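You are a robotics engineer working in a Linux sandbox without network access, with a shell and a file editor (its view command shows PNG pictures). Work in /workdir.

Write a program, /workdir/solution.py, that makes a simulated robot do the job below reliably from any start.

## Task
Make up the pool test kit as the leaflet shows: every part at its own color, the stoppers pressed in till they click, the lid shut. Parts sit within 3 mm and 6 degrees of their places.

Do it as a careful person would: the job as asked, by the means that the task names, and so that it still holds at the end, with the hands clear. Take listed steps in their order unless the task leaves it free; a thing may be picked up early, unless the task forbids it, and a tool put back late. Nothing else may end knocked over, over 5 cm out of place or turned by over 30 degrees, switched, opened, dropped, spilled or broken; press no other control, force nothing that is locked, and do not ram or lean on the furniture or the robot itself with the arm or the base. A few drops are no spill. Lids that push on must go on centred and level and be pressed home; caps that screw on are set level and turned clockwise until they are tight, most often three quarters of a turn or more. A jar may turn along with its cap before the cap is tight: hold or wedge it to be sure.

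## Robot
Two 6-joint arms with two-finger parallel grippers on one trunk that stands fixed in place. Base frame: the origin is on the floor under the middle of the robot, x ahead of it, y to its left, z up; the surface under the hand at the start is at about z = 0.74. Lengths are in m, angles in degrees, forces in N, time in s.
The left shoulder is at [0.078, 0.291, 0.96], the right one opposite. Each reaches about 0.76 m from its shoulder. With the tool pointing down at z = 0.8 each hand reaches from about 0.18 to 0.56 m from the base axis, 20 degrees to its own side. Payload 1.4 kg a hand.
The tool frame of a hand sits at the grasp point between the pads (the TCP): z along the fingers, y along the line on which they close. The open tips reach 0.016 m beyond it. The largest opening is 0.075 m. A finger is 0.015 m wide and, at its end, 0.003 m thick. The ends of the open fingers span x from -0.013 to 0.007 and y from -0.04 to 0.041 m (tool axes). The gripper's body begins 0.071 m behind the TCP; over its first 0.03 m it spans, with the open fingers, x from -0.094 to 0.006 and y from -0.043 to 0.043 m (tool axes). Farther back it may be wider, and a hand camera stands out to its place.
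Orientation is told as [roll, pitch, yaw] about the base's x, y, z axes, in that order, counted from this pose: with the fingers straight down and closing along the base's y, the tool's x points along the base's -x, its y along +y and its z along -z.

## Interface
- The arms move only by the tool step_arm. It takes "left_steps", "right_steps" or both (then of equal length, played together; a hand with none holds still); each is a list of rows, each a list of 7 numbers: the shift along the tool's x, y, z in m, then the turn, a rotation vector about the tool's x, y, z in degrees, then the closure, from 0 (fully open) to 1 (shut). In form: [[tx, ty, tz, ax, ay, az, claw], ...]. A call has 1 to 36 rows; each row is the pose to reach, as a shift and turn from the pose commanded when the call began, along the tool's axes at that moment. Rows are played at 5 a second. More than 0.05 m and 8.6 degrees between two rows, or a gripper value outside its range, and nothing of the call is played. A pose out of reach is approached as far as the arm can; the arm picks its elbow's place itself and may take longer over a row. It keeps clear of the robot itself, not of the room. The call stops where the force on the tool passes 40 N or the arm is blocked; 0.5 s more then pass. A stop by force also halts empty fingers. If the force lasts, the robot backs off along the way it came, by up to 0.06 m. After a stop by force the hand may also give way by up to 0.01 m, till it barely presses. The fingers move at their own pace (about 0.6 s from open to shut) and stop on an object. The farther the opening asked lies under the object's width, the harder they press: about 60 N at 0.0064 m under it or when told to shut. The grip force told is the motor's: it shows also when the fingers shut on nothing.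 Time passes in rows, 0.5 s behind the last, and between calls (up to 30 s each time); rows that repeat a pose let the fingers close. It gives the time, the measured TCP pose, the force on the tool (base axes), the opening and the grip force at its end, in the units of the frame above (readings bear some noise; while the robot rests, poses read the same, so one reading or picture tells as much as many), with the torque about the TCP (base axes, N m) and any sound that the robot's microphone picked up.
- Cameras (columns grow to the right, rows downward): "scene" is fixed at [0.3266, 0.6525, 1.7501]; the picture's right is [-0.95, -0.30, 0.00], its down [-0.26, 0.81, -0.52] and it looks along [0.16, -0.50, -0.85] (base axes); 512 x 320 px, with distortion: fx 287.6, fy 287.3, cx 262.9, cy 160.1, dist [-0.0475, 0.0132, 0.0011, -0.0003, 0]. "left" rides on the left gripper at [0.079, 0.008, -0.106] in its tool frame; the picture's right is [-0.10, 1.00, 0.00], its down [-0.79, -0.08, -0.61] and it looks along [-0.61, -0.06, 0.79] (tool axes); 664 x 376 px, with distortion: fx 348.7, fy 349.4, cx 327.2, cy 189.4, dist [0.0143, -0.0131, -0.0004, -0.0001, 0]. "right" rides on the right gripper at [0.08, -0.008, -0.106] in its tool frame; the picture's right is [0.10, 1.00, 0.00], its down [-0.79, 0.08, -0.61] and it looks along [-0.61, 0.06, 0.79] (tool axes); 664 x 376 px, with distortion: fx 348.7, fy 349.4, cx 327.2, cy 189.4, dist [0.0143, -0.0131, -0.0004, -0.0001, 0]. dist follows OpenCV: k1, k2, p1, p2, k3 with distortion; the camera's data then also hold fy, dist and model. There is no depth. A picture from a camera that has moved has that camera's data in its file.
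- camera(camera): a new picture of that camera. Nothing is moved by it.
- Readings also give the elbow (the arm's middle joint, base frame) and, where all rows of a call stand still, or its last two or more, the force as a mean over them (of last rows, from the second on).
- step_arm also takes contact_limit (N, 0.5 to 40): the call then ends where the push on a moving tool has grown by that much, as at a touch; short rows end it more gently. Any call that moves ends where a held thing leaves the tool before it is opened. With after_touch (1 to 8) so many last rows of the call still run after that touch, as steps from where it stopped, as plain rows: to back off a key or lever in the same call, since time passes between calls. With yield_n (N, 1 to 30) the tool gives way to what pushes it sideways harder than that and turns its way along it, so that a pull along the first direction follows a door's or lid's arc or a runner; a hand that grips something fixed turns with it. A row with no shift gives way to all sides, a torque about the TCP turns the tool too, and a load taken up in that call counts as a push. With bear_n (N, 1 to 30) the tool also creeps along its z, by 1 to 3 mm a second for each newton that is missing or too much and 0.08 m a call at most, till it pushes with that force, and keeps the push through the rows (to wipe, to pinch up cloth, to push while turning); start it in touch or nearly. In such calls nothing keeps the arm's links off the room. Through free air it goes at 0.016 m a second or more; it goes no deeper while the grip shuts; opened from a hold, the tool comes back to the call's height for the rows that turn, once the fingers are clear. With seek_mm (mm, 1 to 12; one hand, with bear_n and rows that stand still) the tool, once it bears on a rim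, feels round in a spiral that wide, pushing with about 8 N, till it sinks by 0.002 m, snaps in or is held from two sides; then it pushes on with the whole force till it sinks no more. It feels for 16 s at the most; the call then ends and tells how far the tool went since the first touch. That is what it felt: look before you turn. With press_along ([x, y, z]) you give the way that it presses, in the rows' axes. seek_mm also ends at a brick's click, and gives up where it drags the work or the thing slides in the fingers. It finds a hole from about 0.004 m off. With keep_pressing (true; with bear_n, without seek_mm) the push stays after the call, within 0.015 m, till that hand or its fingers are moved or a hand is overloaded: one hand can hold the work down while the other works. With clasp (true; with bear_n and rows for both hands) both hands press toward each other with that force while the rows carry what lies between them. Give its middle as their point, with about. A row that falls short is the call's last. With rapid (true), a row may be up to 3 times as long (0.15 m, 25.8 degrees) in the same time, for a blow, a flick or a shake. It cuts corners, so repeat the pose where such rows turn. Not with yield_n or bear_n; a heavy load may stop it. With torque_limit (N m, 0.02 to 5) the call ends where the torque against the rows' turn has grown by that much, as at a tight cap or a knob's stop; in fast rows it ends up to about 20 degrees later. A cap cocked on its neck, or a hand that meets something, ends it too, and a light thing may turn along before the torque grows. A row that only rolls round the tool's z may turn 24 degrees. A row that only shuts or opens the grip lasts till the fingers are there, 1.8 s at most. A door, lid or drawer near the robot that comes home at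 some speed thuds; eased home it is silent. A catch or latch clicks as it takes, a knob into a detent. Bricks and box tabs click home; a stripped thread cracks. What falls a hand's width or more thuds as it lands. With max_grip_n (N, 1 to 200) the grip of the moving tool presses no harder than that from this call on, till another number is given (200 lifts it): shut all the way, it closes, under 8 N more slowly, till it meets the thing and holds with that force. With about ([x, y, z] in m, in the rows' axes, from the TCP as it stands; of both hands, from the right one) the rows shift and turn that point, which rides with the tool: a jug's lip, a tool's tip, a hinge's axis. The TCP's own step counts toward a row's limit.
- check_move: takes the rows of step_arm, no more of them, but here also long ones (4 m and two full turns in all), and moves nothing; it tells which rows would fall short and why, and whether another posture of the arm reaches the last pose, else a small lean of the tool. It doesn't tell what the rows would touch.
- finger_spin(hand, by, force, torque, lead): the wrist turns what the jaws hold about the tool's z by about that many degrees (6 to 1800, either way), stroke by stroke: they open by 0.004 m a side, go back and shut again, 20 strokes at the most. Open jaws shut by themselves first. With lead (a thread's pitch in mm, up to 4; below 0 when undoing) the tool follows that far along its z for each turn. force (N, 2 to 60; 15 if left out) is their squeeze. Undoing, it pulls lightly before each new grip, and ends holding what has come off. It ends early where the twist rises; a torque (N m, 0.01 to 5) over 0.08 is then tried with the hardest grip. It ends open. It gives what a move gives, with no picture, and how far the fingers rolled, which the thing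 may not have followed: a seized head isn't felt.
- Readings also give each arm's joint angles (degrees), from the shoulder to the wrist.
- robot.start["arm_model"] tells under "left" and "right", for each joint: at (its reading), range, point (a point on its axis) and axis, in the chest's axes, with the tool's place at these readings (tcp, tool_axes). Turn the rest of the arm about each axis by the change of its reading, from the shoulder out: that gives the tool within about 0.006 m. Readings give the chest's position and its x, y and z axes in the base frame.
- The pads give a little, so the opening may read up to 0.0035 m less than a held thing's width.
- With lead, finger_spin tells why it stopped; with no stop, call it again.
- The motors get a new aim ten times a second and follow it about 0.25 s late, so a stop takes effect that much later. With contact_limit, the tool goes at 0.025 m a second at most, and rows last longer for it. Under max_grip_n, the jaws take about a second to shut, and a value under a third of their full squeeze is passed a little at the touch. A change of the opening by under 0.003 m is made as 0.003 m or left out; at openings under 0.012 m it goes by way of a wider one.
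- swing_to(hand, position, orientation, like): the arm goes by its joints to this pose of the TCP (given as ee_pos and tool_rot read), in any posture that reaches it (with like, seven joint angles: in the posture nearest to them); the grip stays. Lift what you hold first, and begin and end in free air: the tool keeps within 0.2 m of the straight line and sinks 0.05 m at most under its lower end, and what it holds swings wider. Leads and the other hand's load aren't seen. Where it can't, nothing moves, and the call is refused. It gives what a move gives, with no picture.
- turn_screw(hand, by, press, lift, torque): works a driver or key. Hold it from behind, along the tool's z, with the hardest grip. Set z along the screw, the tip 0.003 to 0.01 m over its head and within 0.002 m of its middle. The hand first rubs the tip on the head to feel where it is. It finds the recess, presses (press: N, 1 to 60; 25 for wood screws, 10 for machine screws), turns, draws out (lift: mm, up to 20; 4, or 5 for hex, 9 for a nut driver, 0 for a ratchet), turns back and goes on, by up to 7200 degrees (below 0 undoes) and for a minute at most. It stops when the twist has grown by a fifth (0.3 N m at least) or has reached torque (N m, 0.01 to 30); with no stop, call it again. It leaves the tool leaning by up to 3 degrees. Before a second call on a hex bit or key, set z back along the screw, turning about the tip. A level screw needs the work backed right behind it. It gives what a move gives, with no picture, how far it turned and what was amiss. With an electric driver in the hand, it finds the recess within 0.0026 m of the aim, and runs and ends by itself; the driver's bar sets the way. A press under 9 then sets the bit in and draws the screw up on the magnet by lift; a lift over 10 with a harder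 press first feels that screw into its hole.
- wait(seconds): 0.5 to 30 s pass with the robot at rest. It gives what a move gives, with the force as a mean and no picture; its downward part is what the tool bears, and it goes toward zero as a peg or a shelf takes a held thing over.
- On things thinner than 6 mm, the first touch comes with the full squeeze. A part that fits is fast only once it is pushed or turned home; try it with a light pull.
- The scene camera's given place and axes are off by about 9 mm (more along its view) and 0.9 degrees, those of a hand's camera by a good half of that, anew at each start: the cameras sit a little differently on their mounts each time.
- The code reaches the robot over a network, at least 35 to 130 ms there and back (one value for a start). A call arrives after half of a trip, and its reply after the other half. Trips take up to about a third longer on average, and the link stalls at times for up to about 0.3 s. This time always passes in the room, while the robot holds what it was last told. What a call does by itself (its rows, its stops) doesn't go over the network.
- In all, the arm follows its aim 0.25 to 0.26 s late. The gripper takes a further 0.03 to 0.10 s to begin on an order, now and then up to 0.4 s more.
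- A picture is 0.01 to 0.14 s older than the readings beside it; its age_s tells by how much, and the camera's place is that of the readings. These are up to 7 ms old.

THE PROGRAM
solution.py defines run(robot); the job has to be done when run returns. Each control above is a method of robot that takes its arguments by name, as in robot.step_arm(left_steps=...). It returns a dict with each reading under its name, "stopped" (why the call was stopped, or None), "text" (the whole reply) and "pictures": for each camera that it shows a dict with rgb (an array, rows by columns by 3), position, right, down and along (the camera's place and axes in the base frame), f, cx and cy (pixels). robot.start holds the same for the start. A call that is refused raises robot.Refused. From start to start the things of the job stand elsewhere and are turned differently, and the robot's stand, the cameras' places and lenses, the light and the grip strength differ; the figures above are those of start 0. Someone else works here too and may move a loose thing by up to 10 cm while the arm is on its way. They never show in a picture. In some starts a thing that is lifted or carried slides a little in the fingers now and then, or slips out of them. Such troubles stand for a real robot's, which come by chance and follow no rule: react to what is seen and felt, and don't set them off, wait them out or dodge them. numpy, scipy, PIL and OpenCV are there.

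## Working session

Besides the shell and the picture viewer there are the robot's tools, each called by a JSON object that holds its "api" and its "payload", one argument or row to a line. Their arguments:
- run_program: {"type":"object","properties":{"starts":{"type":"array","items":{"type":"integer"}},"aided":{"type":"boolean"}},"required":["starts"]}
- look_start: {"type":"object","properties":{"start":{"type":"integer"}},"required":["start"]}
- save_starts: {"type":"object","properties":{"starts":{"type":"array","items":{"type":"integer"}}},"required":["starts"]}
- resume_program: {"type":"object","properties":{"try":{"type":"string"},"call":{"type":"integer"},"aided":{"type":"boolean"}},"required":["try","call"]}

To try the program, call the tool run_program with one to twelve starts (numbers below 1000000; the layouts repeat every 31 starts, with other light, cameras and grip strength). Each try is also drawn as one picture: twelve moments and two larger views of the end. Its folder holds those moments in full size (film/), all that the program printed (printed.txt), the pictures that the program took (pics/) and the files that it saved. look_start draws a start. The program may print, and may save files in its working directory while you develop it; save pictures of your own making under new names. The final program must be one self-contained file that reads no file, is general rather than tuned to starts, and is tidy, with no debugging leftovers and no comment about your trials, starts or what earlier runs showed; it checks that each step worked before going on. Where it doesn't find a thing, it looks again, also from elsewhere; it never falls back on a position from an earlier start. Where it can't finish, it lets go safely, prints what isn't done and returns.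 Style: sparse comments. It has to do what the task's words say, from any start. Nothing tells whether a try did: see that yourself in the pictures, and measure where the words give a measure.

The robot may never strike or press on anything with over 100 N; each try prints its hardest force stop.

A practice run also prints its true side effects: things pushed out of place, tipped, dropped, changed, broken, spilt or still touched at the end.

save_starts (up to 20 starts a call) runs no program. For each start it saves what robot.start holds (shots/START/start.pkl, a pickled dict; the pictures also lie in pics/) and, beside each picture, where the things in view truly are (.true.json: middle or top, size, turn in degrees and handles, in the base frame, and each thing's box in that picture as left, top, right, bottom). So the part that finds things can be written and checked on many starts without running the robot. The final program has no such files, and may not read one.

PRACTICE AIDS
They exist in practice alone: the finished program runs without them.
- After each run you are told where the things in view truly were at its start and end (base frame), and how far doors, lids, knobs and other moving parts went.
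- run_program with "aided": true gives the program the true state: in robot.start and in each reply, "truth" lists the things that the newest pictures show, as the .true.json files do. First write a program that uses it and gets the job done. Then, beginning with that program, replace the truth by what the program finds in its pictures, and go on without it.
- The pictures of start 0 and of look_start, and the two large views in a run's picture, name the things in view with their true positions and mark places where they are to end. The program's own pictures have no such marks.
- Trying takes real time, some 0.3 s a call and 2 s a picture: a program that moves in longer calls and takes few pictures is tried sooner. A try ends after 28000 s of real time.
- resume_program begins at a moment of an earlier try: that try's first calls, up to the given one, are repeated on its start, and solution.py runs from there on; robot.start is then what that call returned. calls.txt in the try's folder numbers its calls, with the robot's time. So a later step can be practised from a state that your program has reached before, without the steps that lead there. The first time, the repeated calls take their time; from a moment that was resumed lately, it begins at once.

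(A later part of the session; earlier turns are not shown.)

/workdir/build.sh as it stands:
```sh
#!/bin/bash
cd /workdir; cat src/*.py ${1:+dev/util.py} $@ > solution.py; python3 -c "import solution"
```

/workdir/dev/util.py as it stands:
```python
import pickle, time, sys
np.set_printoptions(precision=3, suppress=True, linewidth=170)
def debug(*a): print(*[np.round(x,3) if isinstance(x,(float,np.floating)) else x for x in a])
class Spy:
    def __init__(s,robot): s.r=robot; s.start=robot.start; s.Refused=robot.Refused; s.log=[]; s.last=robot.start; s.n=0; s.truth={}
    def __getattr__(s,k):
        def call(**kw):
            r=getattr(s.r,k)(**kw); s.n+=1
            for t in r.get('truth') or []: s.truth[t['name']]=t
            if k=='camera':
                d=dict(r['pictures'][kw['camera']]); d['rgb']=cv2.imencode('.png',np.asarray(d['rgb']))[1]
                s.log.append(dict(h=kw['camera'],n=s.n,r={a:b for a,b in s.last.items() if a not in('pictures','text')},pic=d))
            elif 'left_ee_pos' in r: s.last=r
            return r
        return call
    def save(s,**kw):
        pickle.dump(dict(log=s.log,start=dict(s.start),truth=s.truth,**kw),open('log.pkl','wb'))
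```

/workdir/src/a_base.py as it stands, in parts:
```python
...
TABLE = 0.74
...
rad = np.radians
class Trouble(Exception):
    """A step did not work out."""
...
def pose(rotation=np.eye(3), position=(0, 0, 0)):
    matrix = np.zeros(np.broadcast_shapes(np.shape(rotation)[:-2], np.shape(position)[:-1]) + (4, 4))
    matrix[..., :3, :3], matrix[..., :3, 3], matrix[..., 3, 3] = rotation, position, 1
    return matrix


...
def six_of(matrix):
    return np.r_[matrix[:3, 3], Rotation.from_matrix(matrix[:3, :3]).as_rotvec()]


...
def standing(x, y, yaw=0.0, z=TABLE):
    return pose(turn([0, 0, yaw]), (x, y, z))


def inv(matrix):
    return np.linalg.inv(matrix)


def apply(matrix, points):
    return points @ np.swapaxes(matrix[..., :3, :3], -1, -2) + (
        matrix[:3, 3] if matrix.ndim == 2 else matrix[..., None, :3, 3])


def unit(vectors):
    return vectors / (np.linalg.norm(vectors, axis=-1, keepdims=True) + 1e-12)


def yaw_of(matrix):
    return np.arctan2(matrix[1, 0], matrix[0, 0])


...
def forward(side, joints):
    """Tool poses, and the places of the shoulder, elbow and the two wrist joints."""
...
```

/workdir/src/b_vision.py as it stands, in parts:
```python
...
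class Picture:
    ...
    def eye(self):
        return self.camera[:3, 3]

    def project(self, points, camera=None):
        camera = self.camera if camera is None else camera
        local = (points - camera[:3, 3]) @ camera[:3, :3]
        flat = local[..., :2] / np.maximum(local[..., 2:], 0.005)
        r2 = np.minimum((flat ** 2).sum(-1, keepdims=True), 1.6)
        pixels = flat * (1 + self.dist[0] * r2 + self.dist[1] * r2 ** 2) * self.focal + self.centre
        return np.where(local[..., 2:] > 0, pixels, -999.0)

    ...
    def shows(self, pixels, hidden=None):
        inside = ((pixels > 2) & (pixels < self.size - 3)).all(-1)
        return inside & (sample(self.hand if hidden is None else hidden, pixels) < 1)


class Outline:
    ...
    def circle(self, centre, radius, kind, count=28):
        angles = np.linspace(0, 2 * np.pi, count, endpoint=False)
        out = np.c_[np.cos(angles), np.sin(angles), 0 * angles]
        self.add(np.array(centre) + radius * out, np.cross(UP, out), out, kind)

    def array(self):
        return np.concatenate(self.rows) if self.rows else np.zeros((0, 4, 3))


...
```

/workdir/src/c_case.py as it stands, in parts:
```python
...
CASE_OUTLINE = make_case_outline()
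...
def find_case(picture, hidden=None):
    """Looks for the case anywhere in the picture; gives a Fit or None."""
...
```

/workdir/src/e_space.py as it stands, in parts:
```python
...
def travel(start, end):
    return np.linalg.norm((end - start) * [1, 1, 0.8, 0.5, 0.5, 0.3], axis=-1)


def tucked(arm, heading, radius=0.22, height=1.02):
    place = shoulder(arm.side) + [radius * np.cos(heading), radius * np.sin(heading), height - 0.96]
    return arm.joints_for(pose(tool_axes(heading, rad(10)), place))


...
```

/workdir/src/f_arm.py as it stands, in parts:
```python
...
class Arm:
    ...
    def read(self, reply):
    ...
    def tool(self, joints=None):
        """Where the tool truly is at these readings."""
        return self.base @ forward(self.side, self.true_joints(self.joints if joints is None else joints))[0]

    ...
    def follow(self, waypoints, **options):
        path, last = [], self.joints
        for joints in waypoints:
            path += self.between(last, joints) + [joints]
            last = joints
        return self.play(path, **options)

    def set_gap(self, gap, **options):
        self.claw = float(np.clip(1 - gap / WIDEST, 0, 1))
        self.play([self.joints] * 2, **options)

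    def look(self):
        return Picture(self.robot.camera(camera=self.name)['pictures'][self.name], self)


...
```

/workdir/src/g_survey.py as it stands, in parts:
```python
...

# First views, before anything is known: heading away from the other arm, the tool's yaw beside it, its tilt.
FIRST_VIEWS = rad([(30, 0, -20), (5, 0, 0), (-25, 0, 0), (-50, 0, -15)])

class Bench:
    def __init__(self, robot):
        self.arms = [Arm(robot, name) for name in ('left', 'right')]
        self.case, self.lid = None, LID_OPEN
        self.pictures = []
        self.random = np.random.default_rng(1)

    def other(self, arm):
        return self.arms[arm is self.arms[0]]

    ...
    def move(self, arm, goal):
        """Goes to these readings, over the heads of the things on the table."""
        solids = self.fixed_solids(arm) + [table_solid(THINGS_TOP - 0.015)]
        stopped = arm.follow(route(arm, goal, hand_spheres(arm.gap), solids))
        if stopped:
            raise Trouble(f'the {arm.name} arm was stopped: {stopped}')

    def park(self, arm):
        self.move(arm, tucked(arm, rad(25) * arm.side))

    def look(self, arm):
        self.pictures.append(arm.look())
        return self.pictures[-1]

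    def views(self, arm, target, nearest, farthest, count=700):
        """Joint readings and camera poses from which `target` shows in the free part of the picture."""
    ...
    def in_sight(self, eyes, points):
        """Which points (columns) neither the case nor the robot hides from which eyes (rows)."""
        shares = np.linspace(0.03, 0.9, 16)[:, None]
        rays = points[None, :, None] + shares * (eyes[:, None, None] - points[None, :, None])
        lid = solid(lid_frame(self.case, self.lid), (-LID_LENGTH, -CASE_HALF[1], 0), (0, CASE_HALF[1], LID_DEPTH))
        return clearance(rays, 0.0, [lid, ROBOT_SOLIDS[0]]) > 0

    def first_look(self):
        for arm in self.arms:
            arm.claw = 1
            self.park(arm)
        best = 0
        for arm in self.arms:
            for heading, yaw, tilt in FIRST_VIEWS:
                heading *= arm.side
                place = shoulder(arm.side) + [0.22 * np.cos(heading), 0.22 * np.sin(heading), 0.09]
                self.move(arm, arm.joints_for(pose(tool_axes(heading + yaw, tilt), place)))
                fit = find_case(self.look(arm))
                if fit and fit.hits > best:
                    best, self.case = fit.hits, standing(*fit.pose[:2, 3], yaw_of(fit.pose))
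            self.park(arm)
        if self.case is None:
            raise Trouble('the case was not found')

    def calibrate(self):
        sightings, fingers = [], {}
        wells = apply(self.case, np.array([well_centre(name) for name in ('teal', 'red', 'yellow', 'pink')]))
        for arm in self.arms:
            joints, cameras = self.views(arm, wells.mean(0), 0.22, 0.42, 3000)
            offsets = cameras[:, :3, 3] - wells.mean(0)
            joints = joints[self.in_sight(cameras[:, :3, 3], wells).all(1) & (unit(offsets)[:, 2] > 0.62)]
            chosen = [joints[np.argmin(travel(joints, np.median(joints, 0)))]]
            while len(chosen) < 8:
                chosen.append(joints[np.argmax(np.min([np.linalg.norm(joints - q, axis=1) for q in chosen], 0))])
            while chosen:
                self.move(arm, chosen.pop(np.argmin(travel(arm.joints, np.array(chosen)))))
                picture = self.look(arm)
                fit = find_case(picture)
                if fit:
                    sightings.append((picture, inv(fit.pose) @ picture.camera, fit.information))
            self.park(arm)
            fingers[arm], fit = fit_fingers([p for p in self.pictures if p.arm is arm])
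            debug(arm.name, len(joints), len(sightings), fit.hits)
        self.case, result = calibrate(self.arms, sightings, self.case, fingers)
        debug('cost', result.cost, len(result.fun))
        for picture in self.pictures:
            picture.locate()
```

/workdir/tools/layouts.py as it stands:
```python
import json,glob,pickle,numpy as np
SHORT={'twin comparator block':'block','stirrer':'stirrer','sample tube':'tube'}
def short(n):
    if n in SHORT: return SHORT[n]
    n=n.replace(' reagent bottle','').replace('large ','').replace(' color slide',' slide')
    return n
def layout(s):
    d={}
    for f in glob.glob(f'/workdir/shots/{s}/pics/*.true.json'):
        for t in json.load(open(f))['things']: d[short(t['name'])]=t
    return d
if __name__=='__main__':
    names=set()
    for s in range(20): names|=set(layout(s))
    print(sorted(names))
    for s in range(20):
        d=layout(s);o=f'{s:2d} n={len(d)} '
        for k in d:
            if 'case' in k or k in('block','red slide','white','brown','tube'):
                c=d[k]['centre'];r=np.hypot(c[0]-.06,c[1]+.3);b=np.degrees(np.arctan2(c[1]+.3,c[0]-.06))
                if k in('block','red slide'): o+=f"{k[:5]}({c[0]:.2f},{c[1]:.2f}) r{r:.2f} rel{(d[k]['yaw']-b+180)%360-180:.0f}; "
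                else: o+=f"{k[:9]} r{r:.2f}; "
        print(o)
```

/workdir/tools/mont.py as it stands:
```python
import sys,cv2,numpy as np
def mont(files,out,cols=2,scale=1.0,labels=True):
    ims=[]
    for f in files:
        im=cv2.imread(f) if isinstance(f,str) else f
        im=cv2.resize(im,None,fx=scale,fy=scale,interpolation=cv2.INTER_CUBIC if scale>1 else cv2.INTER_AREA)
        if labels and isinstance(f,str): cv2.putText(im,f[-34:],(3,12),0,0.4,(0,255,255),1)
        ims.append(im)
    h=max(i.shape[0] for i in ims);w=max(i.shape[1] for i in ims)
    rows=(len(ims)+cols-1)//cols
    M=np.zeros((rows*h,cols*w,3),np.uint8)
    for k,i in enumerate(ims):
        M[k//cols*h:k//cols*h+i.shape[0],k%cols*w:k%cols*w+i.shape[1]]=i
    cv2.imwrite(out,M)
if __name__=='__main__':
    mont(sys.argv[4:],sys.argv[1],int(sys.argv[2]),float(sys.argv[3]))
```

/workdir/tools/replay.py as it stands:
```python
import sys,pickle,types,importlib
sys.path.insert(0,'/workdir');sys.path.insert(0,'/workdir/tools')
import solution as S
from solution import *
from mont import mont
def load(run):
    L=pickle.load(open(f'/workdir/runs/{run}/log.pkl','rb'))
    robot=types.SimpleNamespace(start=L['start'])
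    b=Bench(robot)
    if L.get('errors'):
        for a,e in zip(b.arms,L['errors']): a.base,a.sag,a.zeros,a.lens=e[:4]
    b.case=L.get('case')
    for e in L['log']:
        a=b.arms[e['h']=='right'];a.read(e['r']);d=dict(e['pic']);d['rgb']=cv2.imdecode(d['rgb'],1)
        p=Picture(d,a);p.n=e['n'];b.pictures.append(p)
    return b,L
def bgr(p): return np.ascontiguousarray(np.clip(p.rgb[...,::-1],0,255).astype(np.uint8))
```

```bash
cd /workdir && head -c 2500 runs/007_start0/calls.txt; cat > tools/c2.py <<'E'
from replay import *
b,L=load('007_start0')
ims=[]
for k in (19,20,21,4):
    p=b.pictures[k];im=bgr(p);f=find_case(p)
    print(L['log'][k]['pic'].get('age_s'),{a:c for a,c in L['log'][k]['r'].items() if 'right' in a or a=='stopped'})
    if f:
        for q in f.pixels: cv2.circle(im,tuple(q.round().astype(int)),0,(0,0,255))
    for q in p.project(apply(b.case,CASE_OUTLINE[:,0])): cv2.circle(im,tuple(q.round().astype(int)),0,(0,255,0))
    ims.append(im)
mont(ims,'../v/m.png',2,1)
E
cd tools && python3 c2.py
```

```text
1 2.4 s step_arm
2 4.2 s step_arm
3 5.4 s step_arm
4 5.4 s camera
5 6.7 s step_arm
6 6.8 s camera
7 8.4 s step_arm
8 8.4 s camera
9 9.8 s step_arm
10 9.8 s camera
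11 11.8 s step_arm
12 13.0 s step_arm
13 13.0 s camera
14 14.3 s step_arm
15 14.3 s camera
16 15.8 s step_arm
17 15.9 s camera
18 17.2 s step_arm
19 17.2 s camera
20 19.1 s step_arm
21 23.0 s step_arm
22 23.1 s camera
23 26.4 s step_arm
24 26.5 s camera
25 30.4 s step_arm
26 30.5 s camera
27 33.8 s step_arm
28 33.9 s camera
29 36.7 s step_arm
30 36.7 s camera
31 43.1 s step_arm
32 43.1 s camera
33 48.5 s step_arm
34 48.6 s camera
35 54.0 s step_arm
36 54.0 s camera
37 59.0 s step_arm
38 62.8 s step_arm
39 62.8 s camera
40 64.8 s step_arm
41 64.8 s camera
42 67.6 s step_arm
43 67.7 s camera
44 70.5 s step_arm
45 70.6 s camera
46 72.6 s step_arm
47 72.6 s camera
48 74.8 s step_arm
49 74.9 s camera
50 77.8 s step_arm
51 77.8 s camera
52 80.8 s step_arm
53 80.8 s camera
54 85.5 s step_arm
0.111 {'stopped': None, 'right_ee_pos': [0.4466, 0.0065, 0.9481], 'right_tool_rot': [-12.5, -23.1, 97.4], 'right_contact_force': [1.5, 1.2, 0.5], 'right_torque': [-0.02, 0.0, -0.02], 'right_finger_gap': 0.0, 'right_grip_force': 46.5, 'right_joint angles': [38.2, 34.4, 0.0, 68.2, 54.3, 77.4, -54.0], 'right_elbow': [0.1929, -0.1951, 1.1778], "right joints allow a turn about the tool's z of": [180.0, -60.0]}
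0.135 {'stopped': None, 'right_ee_pos': [0.5163, -0.0242, 0.9694], 'right_tool_rot': [-3.2, -29.8, 80.0], 'right_contact_force': [-8.7, -4.2, -4.3], 'right_torque': [0.0, -0.08, 0.05], 'right_finger_gap': 0.0, 'right_grip_force': 46.8, 'right_joint angles': [28.0, 54.1, 0.0, 28.9, 75.0, 69.0, -47.1], 'right_elbow': [0.2669, -0.19, 1.1151], "right joints allow a turn about the tool's z of": [10.0, -70.0]}
0.133 {'stopped': None, 'right_ee_pos': [0.383, 0.0852, 0.9584], 'right_tool_rot': [-12.9, -15.3, 63.0], 'right_contact_force': [-2.3, -3.9, -0.6], 'right_torque': [0.04, -0.01, 0.05], 'right_finger_gap': 0.0, 'right_grip_force': 45.7, 'right_joint angles': [54.2, 55.3, 0.0, 28.2, 79.4, 100.5, -8.6], 'right_elbow': [0.1989, -0.1081, 1.1101], "right joints allow a turn about the tool's z of": [130.0, -110.0]}
0.13 {'stopped': None, 'right_ee_pos': [0.2557, -0.3983, 1.0312], 'right_tool_rot': [-0.1, 0.6, -26.8], 'right_contact_force': [-4.4, 3.5, -4.2], 'right_torque': [-0.09, -0.04, -0.04], 'right_finger_gap': 0.0, 'right_grip_force': 46.0, 'right_joint angles': [-26.6, -0.5, 0.0, 93.5, 87.6, 90.1, 0.2], 'right_elbow': [0.076, -0.3079, 1.2241], 'right hand out of reach, approached as far as the arm can': 'row 3 (row 3: joint 4 at its end (1 is at the shoulder); short by 0.004 m and 4.0 degrees)', "right joints allow a turn about the tool's z of": [70.0, -70.0]}
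```

View /workdir/v/m.png

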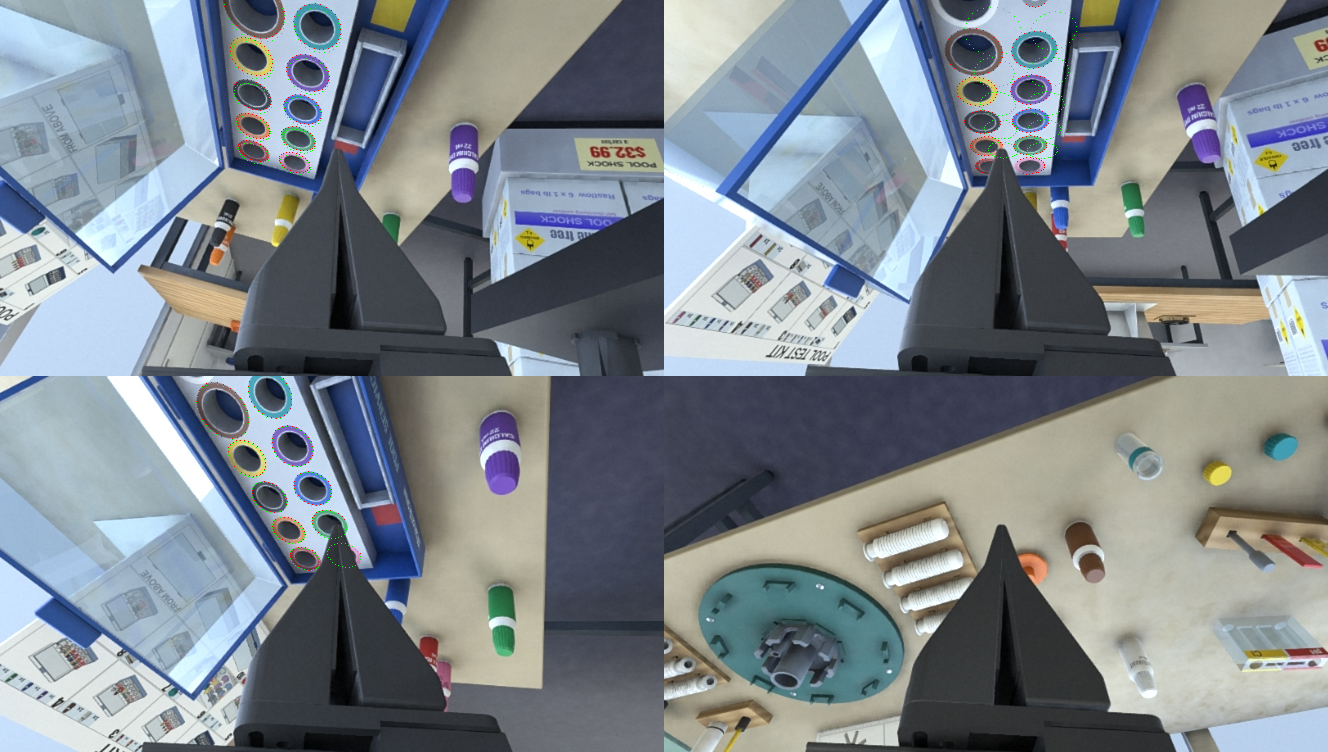

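```bash
cd /workdir && cat > tools/c2.py <<'E'
from replay import *
for run in ('007_start0','007_start3'):
  b,L=load(run)
  for k,p in enumerate(b.pictures):
    data=L['log'][k]['pic'];a=p.arm
    axes = Rotation.from_matrix(np.c_[data['right'], data['down'], data['along']]).as_matrix()
    d=six_of(inv(forward(a.side,p.joints)[0]@a.given_lens)@pose(axes,data['position']))
    f=find_case(p)
    e=six_of(inv(b.case)@f.pose) if f else np.zeros(6)
    if np.abs(d[:3]).max()>3e-4 or np.abs(e[:3]).max()>2e-3: print(k,(d[:3]*1e3).round(1),np.degrees(d[3:]).round(2),(e[:3]*1e3).round(1),[x for x in L['log'][k]['r'] if 'reach' in x or 'clear' in x])
print(list(L['log'][0]['pic']))
E
cd tools && python3 c2.py
```

```text
0 [-0.1 -0.4 -0.4] [-0.01 -0.04  0.01] [ 0.9  2.8 -2.4] ['left hand out of reach, approached as far as the arm can']
1 [-0.1 -0.4 -0.3] [-0.05  0.01  0.02] [-0.3 -0.  -1.8] ['left hand out of reach, approached as far as the arm can']
4 [ 0.6 -0.5 -0.6] [-0.06 -0.02 -0.04] [0. 0. 0.] ['right hand out of reach, approached as far as the arm can']
5 [ 0.3 -0.3 -0.4] [-0.01  0.02 -0.05] [0. 0. 0.] ['right hand out of reach, approached as far as the arm can']
6 [ 0.2 -0.3 -0.1] [-0.02  0.03 -0.04] [0. 0. 0.] ['right hand out of reach, approached as far as the arm can']
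7 [ 0.1 -0.2 -0.5] [ 0.04  0.02 -0.02] [0. 0. 0.] ['right hand out of reach, approached as far as the arm can']
8 [0.5 0.4 0.7] [-0.1   0.02  0.02] [-0.2 -0.7  0. ] []
10 [ 0.5 -1.1 -0.5] [0.05 0.13 0.04] [ 1.2  1.6 -0.4] []
11 [-0.2 -0.3 -0.3] [ 0.    0.02 -0.05] [ 0.  -1.  -0.3] []
12 [ 0.2 -1.1 -1. ] [0. 0. 0.] [-0.9 -0.7 -0.1] []
13 [ 1.6  0.  -0. ] [-0.06  0.08 -0.02] [-0.1 -0.   0.5] []
14 [-0.3 -0.3 -0.7] [-0.02 -0.02  0.02] [ 0.1  0.8 -0.1] []
15 [1.2 0.3 0.2] [-0.1   0.06  0.08] [0.5 1.7 0.8] []
16 [ 0.1 -0.7  0.2] [ 0.03  0.01 -0.05] [-1.8  1.5 -0.2] []
17 [ 0.1 -0.7  0.3] [ 0.02 -0.03 -0.07] [-0.3  1.2  2.4] []
18 [-0.8 -0.3  0.2] [ 0.08  0.02 -0.06] [-0.9 -1.4 -0.5] []
19 [-1.5 -0.7 -0.1] [ 0.06  0.01 -0.03] [ 0.7 -2.9 -0.5] []
20 [-1.1 -1.1 -0.1] [0.14 0.09 0.07] [16.8  5.  18.2] []
21 [-1.  -0.4  0.1] [ 0.12  0.06 -0.03] [-1.3 -0.8  0.6] []
22 [-0.1 -0.5  0.5] [ 0.03  0.03 -0.05] [-1.1 -0.3 -0. ] []
23 [ 0.5 -0.6 -0.1] [-0.02  0.03  0.01] [ 0.4 -0.4 -1.2] []
1 [ 0.4 -0.2  0. ] [-0.02  0.01 -0.1 ] [-0.6 -3.4  0. ] ['left hand out of reach, approached as far as the arm can']
2 [-0.2  0.1 -0.1] [ 0.03  0.06 -0.03] [-0.8 -2.8  0.9] ['left hand out of reach, approached as far as the arm can']
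4 [0.2 0.1 0.3] [ 0.02 -0.01  0.05] [0. 0. 0.] ['right hand out of reach, approached as far as the arm can']
6 [0.1 0.4 0.3] [-0.01  0.03  0.01] [0. 0. 0.] ['right hand out of reach, approached as far as the arm can']
8 [0.5 0.2 0.2] [-0.03  0.07  0.07] [ 0.1 -1.1 -0.1] []
9 [-0.9  0.4 -0.3] [ 0.02 -0.08 -0.11] [ 0.7  1.2 -0.5] []
10 [-1.1  0.9  0.7] [-0.06 -0.03 -0.11] [0.1 1.3 0.5] []
11 [-1.   0.  -0.1] [ 0.05 -0.02 -0.05] [-0.4 -0.9  0.4] []
12 [-1.   1.4  0.5] [-0.04  0.01 -0.05] [-0.6  0.   0.8] []
13 [-0.2  0.1 -0.4] [-0.03  0.03 -0.04] [-0.6 -0.3 -0.6] []
14 [ 0.7  0.1 -0.1] [-0.02  0.01  0.  ] [ 0.1  0.4 -0.2] []
15 [-1.2  1.2  0.6] [-0.09 -0.03 -0.02] [0.7 0.3 0.1] []
16 [ 1.5 -0.3 -0.8] [-0.04 -0.01 -0.  ] [ 0.4 -0.   0.9] []
17 [ 0.9 -0.8 -0.7] [-0.03 -0.    0.05] [-0.4 -0.2  0.5] []
18 [ 0.3 -0.6 -0.2] [-0.02 -0.01  0.02] [-0.6  0.1  0.7] []
20 [ 1.2 -0.7 -0.8] [-0.04 -0.03  0.02] [ 1.2 -1.6 -0.2] []
21 [0.5 0.2 0.2] [ 0.02 -0.03 -0.  ] [-0.7  0.7 -0. ] []
22 [ 0.4 -0.3 -0.8] [-0.03  0.03 -0.04] [ 1.  -1.3 -0.2] []
23 [ 1.8 -0.6 -0.1] [-0.08  0.04 -0.07] [-0.1  0.1  0.3] []
['position', 'right', 'down', 'along', 'f', 'cx', 'cy', 'fy', 'dist', 'model', 'age_s', 'rgb']
```

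```bash
cd /workdir && cat > dev/x1.py <<'E'
def run(robot):
    L=pickle.load(open('/workdir/runs/007_start0/log.pkl','rb'))
    import types
    rb=types.SimpleNamespace(start=L['start']);b=Bench(rb)
    for a,e in zip(b.arms,L['errors']): a.base,a.sag,a.zeros,a.lens=e[:4];a.robot=robot;a.read(robot.start);a.claw=1
    b.case=L['case'];a=b.arms[1]
    def show(tag):
        p=a.look();f=find_case(p);e=six_of(inv(b.case)@f.pose)
        debug(tag,np.degrees(a.joints).round(1),(e[:3]*1e3).round(1),np.degrees(e[3:]).round(2),a.force)
    debug(robot.start['text'][:600])
    show('now');a.read(robot.wait(seconds=1));show('wait')
    q=a.joints.copy()
    for k,d in ((2,5),(2,-3),(1,-4),(1,2),(3,-5),(3,5)):
        w=q.copy();w[k]+=rad(d);a.follow([w]);debug(np.degrees(a.joints-w).round(2));a.follow([q]);show((k,d))
E
./build.sh dev/x1.py
```

```text
(no output)
```

{"api": "resume_program", "payload": {
  "try": "007_start0",
  "call": 46
}}

```text
start 0: the program ran to its end; ended at 89 s after 21 calls; force stops 0; side effects: none; picture: runs/008_start0/film.png
truly, at the start (base frame, m): green reagent bottle middle [0.336, 0.347, 0.782], turned 141.0 degrees; red reagent bottle middle [0.437, 0.454, 0.782], turned -66.0 degrees; purple reagent bottle middle [0.326, 0.143, 0.782], turned 30.0 degrees; yellow reagent bottle middle [0.492, 0.375, 0.782], turned 167.0 degrees; black reagent bottle middle [0.593, 0.447, 0.782], turned -20.0 degrees; blue reagent bottle middle [0.448, 0.316, 0.782], turned 129.0 degrees; pink reagent bottle middle [0.429, 0.523, 0.782], turned 13.0 degrees; orange reagent bottle middle [0.607, 0.551, 0.782], turned -2.0 degrees; large brown reagent bottle middle [0.438, -0.341, 0.788], turned 107.0 degrees; large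 white reagent bottle middle [0.675, -0.304, 0.788], turned -121.0 degrees; twin comparator block middle [0.691, -0.116, 0.78], turned -106.0 degrees; red color slide middle [0.505, -0.119, 0.79], turned -114.0 degrees; yellow color slide middle [0.526, -0.074, 0.79], turned -114.0 degrees; sample tube middle [0.343, -0.269, 0.778], turned 119.0 degrees; stirrer middle [0.486, -0.166, 0.792], turned -114.0 degrees; red stopper middle [0.389, -0.051, 0.751], turned 92.0 degrees
truly, at the end (base frame, m): green reagent bottle middle [0.336, 0.347, 0.782], turned 141.0 degrees; red reagent bottle middle [0.437, 0.454, 0.782], turned -66.0 degrees; purple reagent bottle middle [0.326, 0.143, 0.782], turned 30.0 degrees; yellow reagent bottle middle [0.492, 0.375, 0.782], turned 167.0 degrees; black reagent bottle middle [0.593, 0.447, 0.782], turned -20.0 degrees; blue reagent bottle middle [0.448, 0.316, 0.782], turned 129.0 degrees; pink reagent bottle middle [0.429, 0.523, 0.782], turned 13.0 degrees; orange reagent bottle middle [0.607, 0.551, 0.782], turned -2.0 degrees; large brown reagent bottle middle [0.438, -0.341, 0.788], turned 107.0 degrees; large white reagent bottle middle [0.675, -0.304, 0.788], turned -121.0 degrees; twin comparator block middle [0.691, -0.116, 0.78], turned -106.0 degrees; red color slide middle [0.505, -0.119, 0.79], turned -114.0 degrees; yellow color slide middle [0.526, -0.074, 0.79], turned -114.0 degrees; sample tube middle [0.343, -0.269, 0.778], turned 119.0 degrees; stirrer middle [0.486, -0.166, 0.792], turned -114.0 degrees; red stopper middle [0.389, -0.051, 0.751], turned 92.0 degrees
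time_s: 72.6
left_ee_pos: [0.2587, 0.3946, 1.0236]
left_tool_rot: [-0.7, -11.0, 24.4]
left_contact_force: [1.8, 0.1, 1.0]
left_torque: [-0.04, 0.01, -0.04]
left_finger_gap: 0.0
left_grip_force: 46.4
left_joint angles: [-25.9, -10.9, 0.0, 103.6, 76.3, 89.1, -1.4]
left_elbow: [0.033, 0.2871, 1.2189]
right_ee_pos: [0.516, -0.0243, 0.9695]
right_tool_rot: [-3.2, -29.8, 80.0]
right_contact_force: [-9.1, -3.8, -4.1]
right_torque: [0.01, -0.07, -0.01]
right_finger_gap: 0.0
right_grip_force: 46.1
right_joint angles: [28.0, 54.1, 0.0, 28.9, 75.0, 69.0, -47.1]
right_elbow: [0.2669, -0.1901, 1.115]
right
now [ 28.   54.1 -61.1  75.   20.9 -47.1] [17.3  5.3 18.4] [ 1.24 -2.3  -0.06] [-9.1 -3.8 -4.1]
wait [ 28.   54.1 -61.5  75.1  20.9 -47.1] [-0.5 -4.4 -2.4] [-0.38  0.74 -0.05] [-6.8 -3.5 -2.6]
[ 0.11  0.65 -0.58  0.05 -0.05  0.26]
(2, 5) [ 28.   54.3 -61.5  75.6  21.  -47.3] [-0.7 -4.6 -2.4] [-0.43  0.73 -0.  ] [-6.2 -3.7 -2.8]
[-0.16 -0.66  2.17 -1.55  0.31 -0.1 ]
(2, -3) [ 27.8  53.1 -60.8  75.   21.1 -47.1] [ 0.3 -4.5 -1.1] [-0.31  0.57 -0.08] [-10.1  -5.1  -3.4]
[-0.02  1.63 -2.66  1.47  0.19 -0.03]
(1, -4) [ 28.1  55.2 -64.6  76.4  20.7 -47. ] [-0.7 -1.9 -0.8] [-0.33  0.66  0.14] [-7.  -3.2 -2.2]
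[ 0.03 -0.42  1.82 -1.35 -0.28  0.08]
(1, 2) [ 27.9  54.  -61.6  75.6  21.  -47.2] [-0.9 -3.8 -0.8] [-0.25  0.77 -0.06] [10.6  4.3  3.6]
[-0.09  1.42 -2.87  1.92  0.05 -0.01]
(3, -5) [ 28.2  51.9 -58.3  72.5  21.  -47.1] [-4.7 -3.4 -3.6] [-0.52  0.95  0.22] [-4.7 -3.3 -1.6]
[-0.07 -1.27  3.24 -1.22  0.16 -0.06]
(3, 5) [ 28.   54.9 -63.6  75.9  20.8 -46.9] [-0.8 -3.5 -1.7] [-0.44  0.75  0.11] [8.1 3.8 2.8]
```

```bash
cd /workdir
python3 - <<'E'
s=open('src/f_arm.py').read()
s=s.replace('''    def look(self):
        return Picture''','''    def look(self):
        self.read(self.robot.wait(seconds=0.7))
        return Picture''')
open('src/f_arm.py','w').write(s)
s=open('src/g_survey.py').read()
a=s.index("# First views");b=s.index("class Bench")
s=s[:a]+'''SURVEYED = np.array([(x, y, TABLE + 0.035) for x in np.arange(0.18, 0.83, 0.04) for y in np.arange(-0.58, 0.61, 0.04)])


'''+s[b:]
a=s.index("    def first_look");b=s.index("    def calibrate")
s=s[:a]+'''    def first_look(self):
        for arm in self.arms:
            arm.claw = 1
            self.park(arm)
        for x, y in itertools.product((0.42, 0.3, 0.55), (0.1, -0.1, 0.3, -0.3)):
            arm, target = self.arms[y < 0], np.array([x, y, TABLE])
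            joints, cameras = self.views(arm, target, 0.35, 0.45)
            if len(joints):
                self.park(self.other(arm))
                self.move(arm, joints[np.argmin(travel(arm.joints, joints))])
                fit = find_case(self.look(arm))
                if fit:
                    self.case = standing(*fit.pose[:2, 3], yaw_of(fit.pose))
                    return
        raise Trouble('the case was not found')

    def coverage(self, arm, cameras, points):
        """How well each point (columns) shows from each camera pose (rows) of this arm, its fingers shut."""
        sample_picture = next(p for p in self.pictures if p.arm is arm)
        local = apply(inv(cameras), points)
        shown = sample_picture.shows(sample_picture.project(local, np.eye(4)))
        return shown * self.in_sight(cameras[:, :3, 3], points) * np.minimum(0.42 / np.linalg.norm(local, axis=-1), 1) ** 2

    def survey(self, points, pictures=(), most=12):
        """Takes pictures until every point has been seen well from two directions."""
        def directions(cameras):
            return unit(cameras[:, None, :3, 3] - points).astype(np.float32)

        options = []
        for arm in self.arms:
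            targets = points[self.random.permutation(len(points))[:12]]
            found = [self.views(arm, target, 0.25, 0.5, 1800 // len(targets)) for target in targets]
            joints, cameras = (np.concatenate(column)[::2] for column in zip(*found))
            if len(joints):
                options.append([arm, joints, self.coverage(arm, cameras, points), directions(cameras)])
        need, plan = np.full(len(points), 2.0), []

        def note(quality, direction):
            need[:] = np.maximum(need - quality, 0)
            for option in options:
                novelty = np.minimum(np.linalg.norm(option[3] - direction, axis=-1) / 0.4, 1)
                option[2] = option[2] * (1 - quality * (1 - novelty))

        for picture in pictures:
            note(0.5 * self.coverage(picture.arm, picture.camera[None], points)[0], directions(picture.camera[None])[0])
        while options and len(plan) < most:
            gains = [(np.minimum(option[2], need) * need).sum(1) for option in options]
            k = np.argmax([gain.max() for gain in gains])
            if gains[k].max() < 0.02 * len(points):
                break
            arm, joints, quality, direction = (options[k][0], *(column[gains[k].argmax()] for column in options[k][1:]))
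            plan.append((arm, joints))
            note(quality, direction)
        debug('survey', len(plan), (need > 0.5).mean(), (need > 1.2).mean())
        return [picture for arm in self.arms for picture in self.tour(arm, [q for a, q in plan if a is arm])]

    def tour(self, arm, views):
        pictures = []
        while views:
            self.move(arm, views.pop(np.argmin(travel(arm.joints, np.array(views)))))
            pictures.append(self.look(arm))
        self.park(arm)
        return pictures

'''+s[b:]
a=s.index("            while chosen:");b=s.index("            fingers[arm], fit")
s=s[:a]+'''            for picture in self.tour(arm, chosen):
                fit = find_case(picture)
                if fit:
                    sightings.append((picture, inv(fit.pose) @ picture.camera, fit.information))
'''+s[b:]
s=s.replace('''        for arm in self.arms:
            joints, cameras = self.views(arm, wells''','''        for arm in self.arms:
            self.park(self.other(arm))
            joints, cameras = self.views(arm, wells''')
s=s.replace('''        self.move(arm, tucked(arm, rad(25) * arm.side))
''','''        home = tucked(arm, rad(25) * arm.side)
        if travel(arm.joints, home) > 0.1:
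            self.move(arm, home)
''')
s=s.replace('''        for arm in self.arms:
            arm.claw = 1
            self.park(arm)
''','''        for arm in self.arms:
            arm.set_gap(0)
            self.park(arm)
''')
s=s.replace('''            raise Trouble(f'the {arm.name} arm was stopped: {stopped}')
''','''            raise Trouble(f'the {arm.name} arm was stopped: {stopped}')
        miss = six_of(inv(arm.tool(goal)) @ arm.tool())
        if np.linalg.norm(miss[:3]) > 0.012:
            debug('missed', miss, [v for k, v in arm.reply.items() if 'reach' in k])
''')
open('src/g_survey.py','w').write(s)
E
cat > dev/collect.py <<'E'
def run(robot):
    robot=Spy(robot)
    b=Bench(robot)
    try:
        t=time.process_time();b.first_look();debug('case',b.case[:2,3],time.process_time()-t)
        b.calibrate();debug('case',b.case[:2,3],time.process_time()-t)
        b.survey(SURVEYED,b.pictures);debug(time.process_time()-t)
    finally:
        robot.save(case=b.case,errors=[(a.base,a.sag,a.zeros,a.lens) for a in b.arms])
E
./build.sh dev/collect.py
```

```text
(no output)
```

{"api": "run_program", "payload": {
  "starts": [0],
  "aided": true
}}

```text
start 0: the program ran to its end; ended at 146 s after 86 calls; force stops 0; side effects: none; picture: runs/009_start0/film.png
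truly, at the start (base frame, m): green reagent bottle middle [0.336, 0.347, 0.782], turned 141.0 degrees; red reagent bottle middle [0.437, 0.454, 0.782], turned -66.0 degrees; purple reagent bottle middle [0.326, 0.143, 0.782], turned 30.0 degrees; yellow reagent bottle middle [0.492, 0.375, 0.782], turned 167.0 degrees; black reagent bottle middle [0.593, 0.447, 0.782], turned -20.0 degrees; blue reagent bottle middle [0.448, 0.316, 0.782], turned 129.0 degrees; pink reagent bottle middle [0.429, 0.523, 0.782], turned 13.0 degrees; orange reagent bottle middle [0.607, 0.551, 0.782], turned -2.0 degrees; large brown reagent bottle middle [0.438, -0.341, 0.788], turned 107.0 degrees; large white reagent bottle middle [0.675, -0.304, 0.788], turned -121.0 degrees; twin comparator block middle [0.691, -0.116, 0.78], turned -106.0 degrees; red color slide middle [0.505, -0.119, 0.79], turned -114.0 degrees; yellow color slide middle [0.526, -0.074, 0.79], turned -114.0 degrees; sample tube middle [0.343, -0.269, 0.778], turned 119.0 degrees; stirrer middle [0.486, -0.166, 0.792], turned -114.0 degrees; red stopper middle [0.389, -0.051, 0.751], turned 92.0 degrees
truly, at the end (base frame, m): green reagent bottle middle [0.336, 0.347, 0.782], turned 141.0 degrees; red reagent bottle middle [0.437, 0.454, 0.782], turned -66.0 degrees; purple reagent bottle middle [0.326, 0.143, 0.782], turned 30.0 degrees; yellow reagent bottle middle [0.492, 0.375, 0.782], turned 167.0 degrees; black reagent bottle middle [0.593, 0.447, 0.782], turned -20.0 degrees; blue reagent bottle middle [0.448, 0.316, 0.782], turned 129.0 degrees; pink reagent bottle middle [0.429, 0.523, 0.782], turned 13.0 degrees; orange reagent bottle middle [0.607, 0.551, 0.782], turned -2.0 degrees; large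 brown reagent bottle middle [0.438, -0.341, 0.788], turned 107.0 degrees; large white reagent bottle middle [0.675, -0.304, 0.788], turned -121.0 degrees; twin comparator block middle [0.691, -0.116, 0.78], turned -106.0 degrees; red color slide middle [0.505, -0.119, 0.79], turned -114.0 degrees; yellow color slide middle [0.526, -0.074, 0.79], turned -114.0 degrees; sample tube middle [0.343, -0.269, 0.778], turned 119.0 degrees; stirrer middle [0.486, -0.166, 0.792], turned -114.0 degrees; red stopper middle [0.389, -0.051, 0.751], turned 92.0 degrees
truly, parts that move: test kit lid turns from 0 (shut) to 110 (open) degrees: 110 at the start, 110 to 110 on the way, 110 at the end
case [0.487 0.118] 0.514
left 515 8 120
right 77 16 120
cost 38.521 148
case [0.486 0.119] 8.246
survey 9 0.127 0.049
9.356
```

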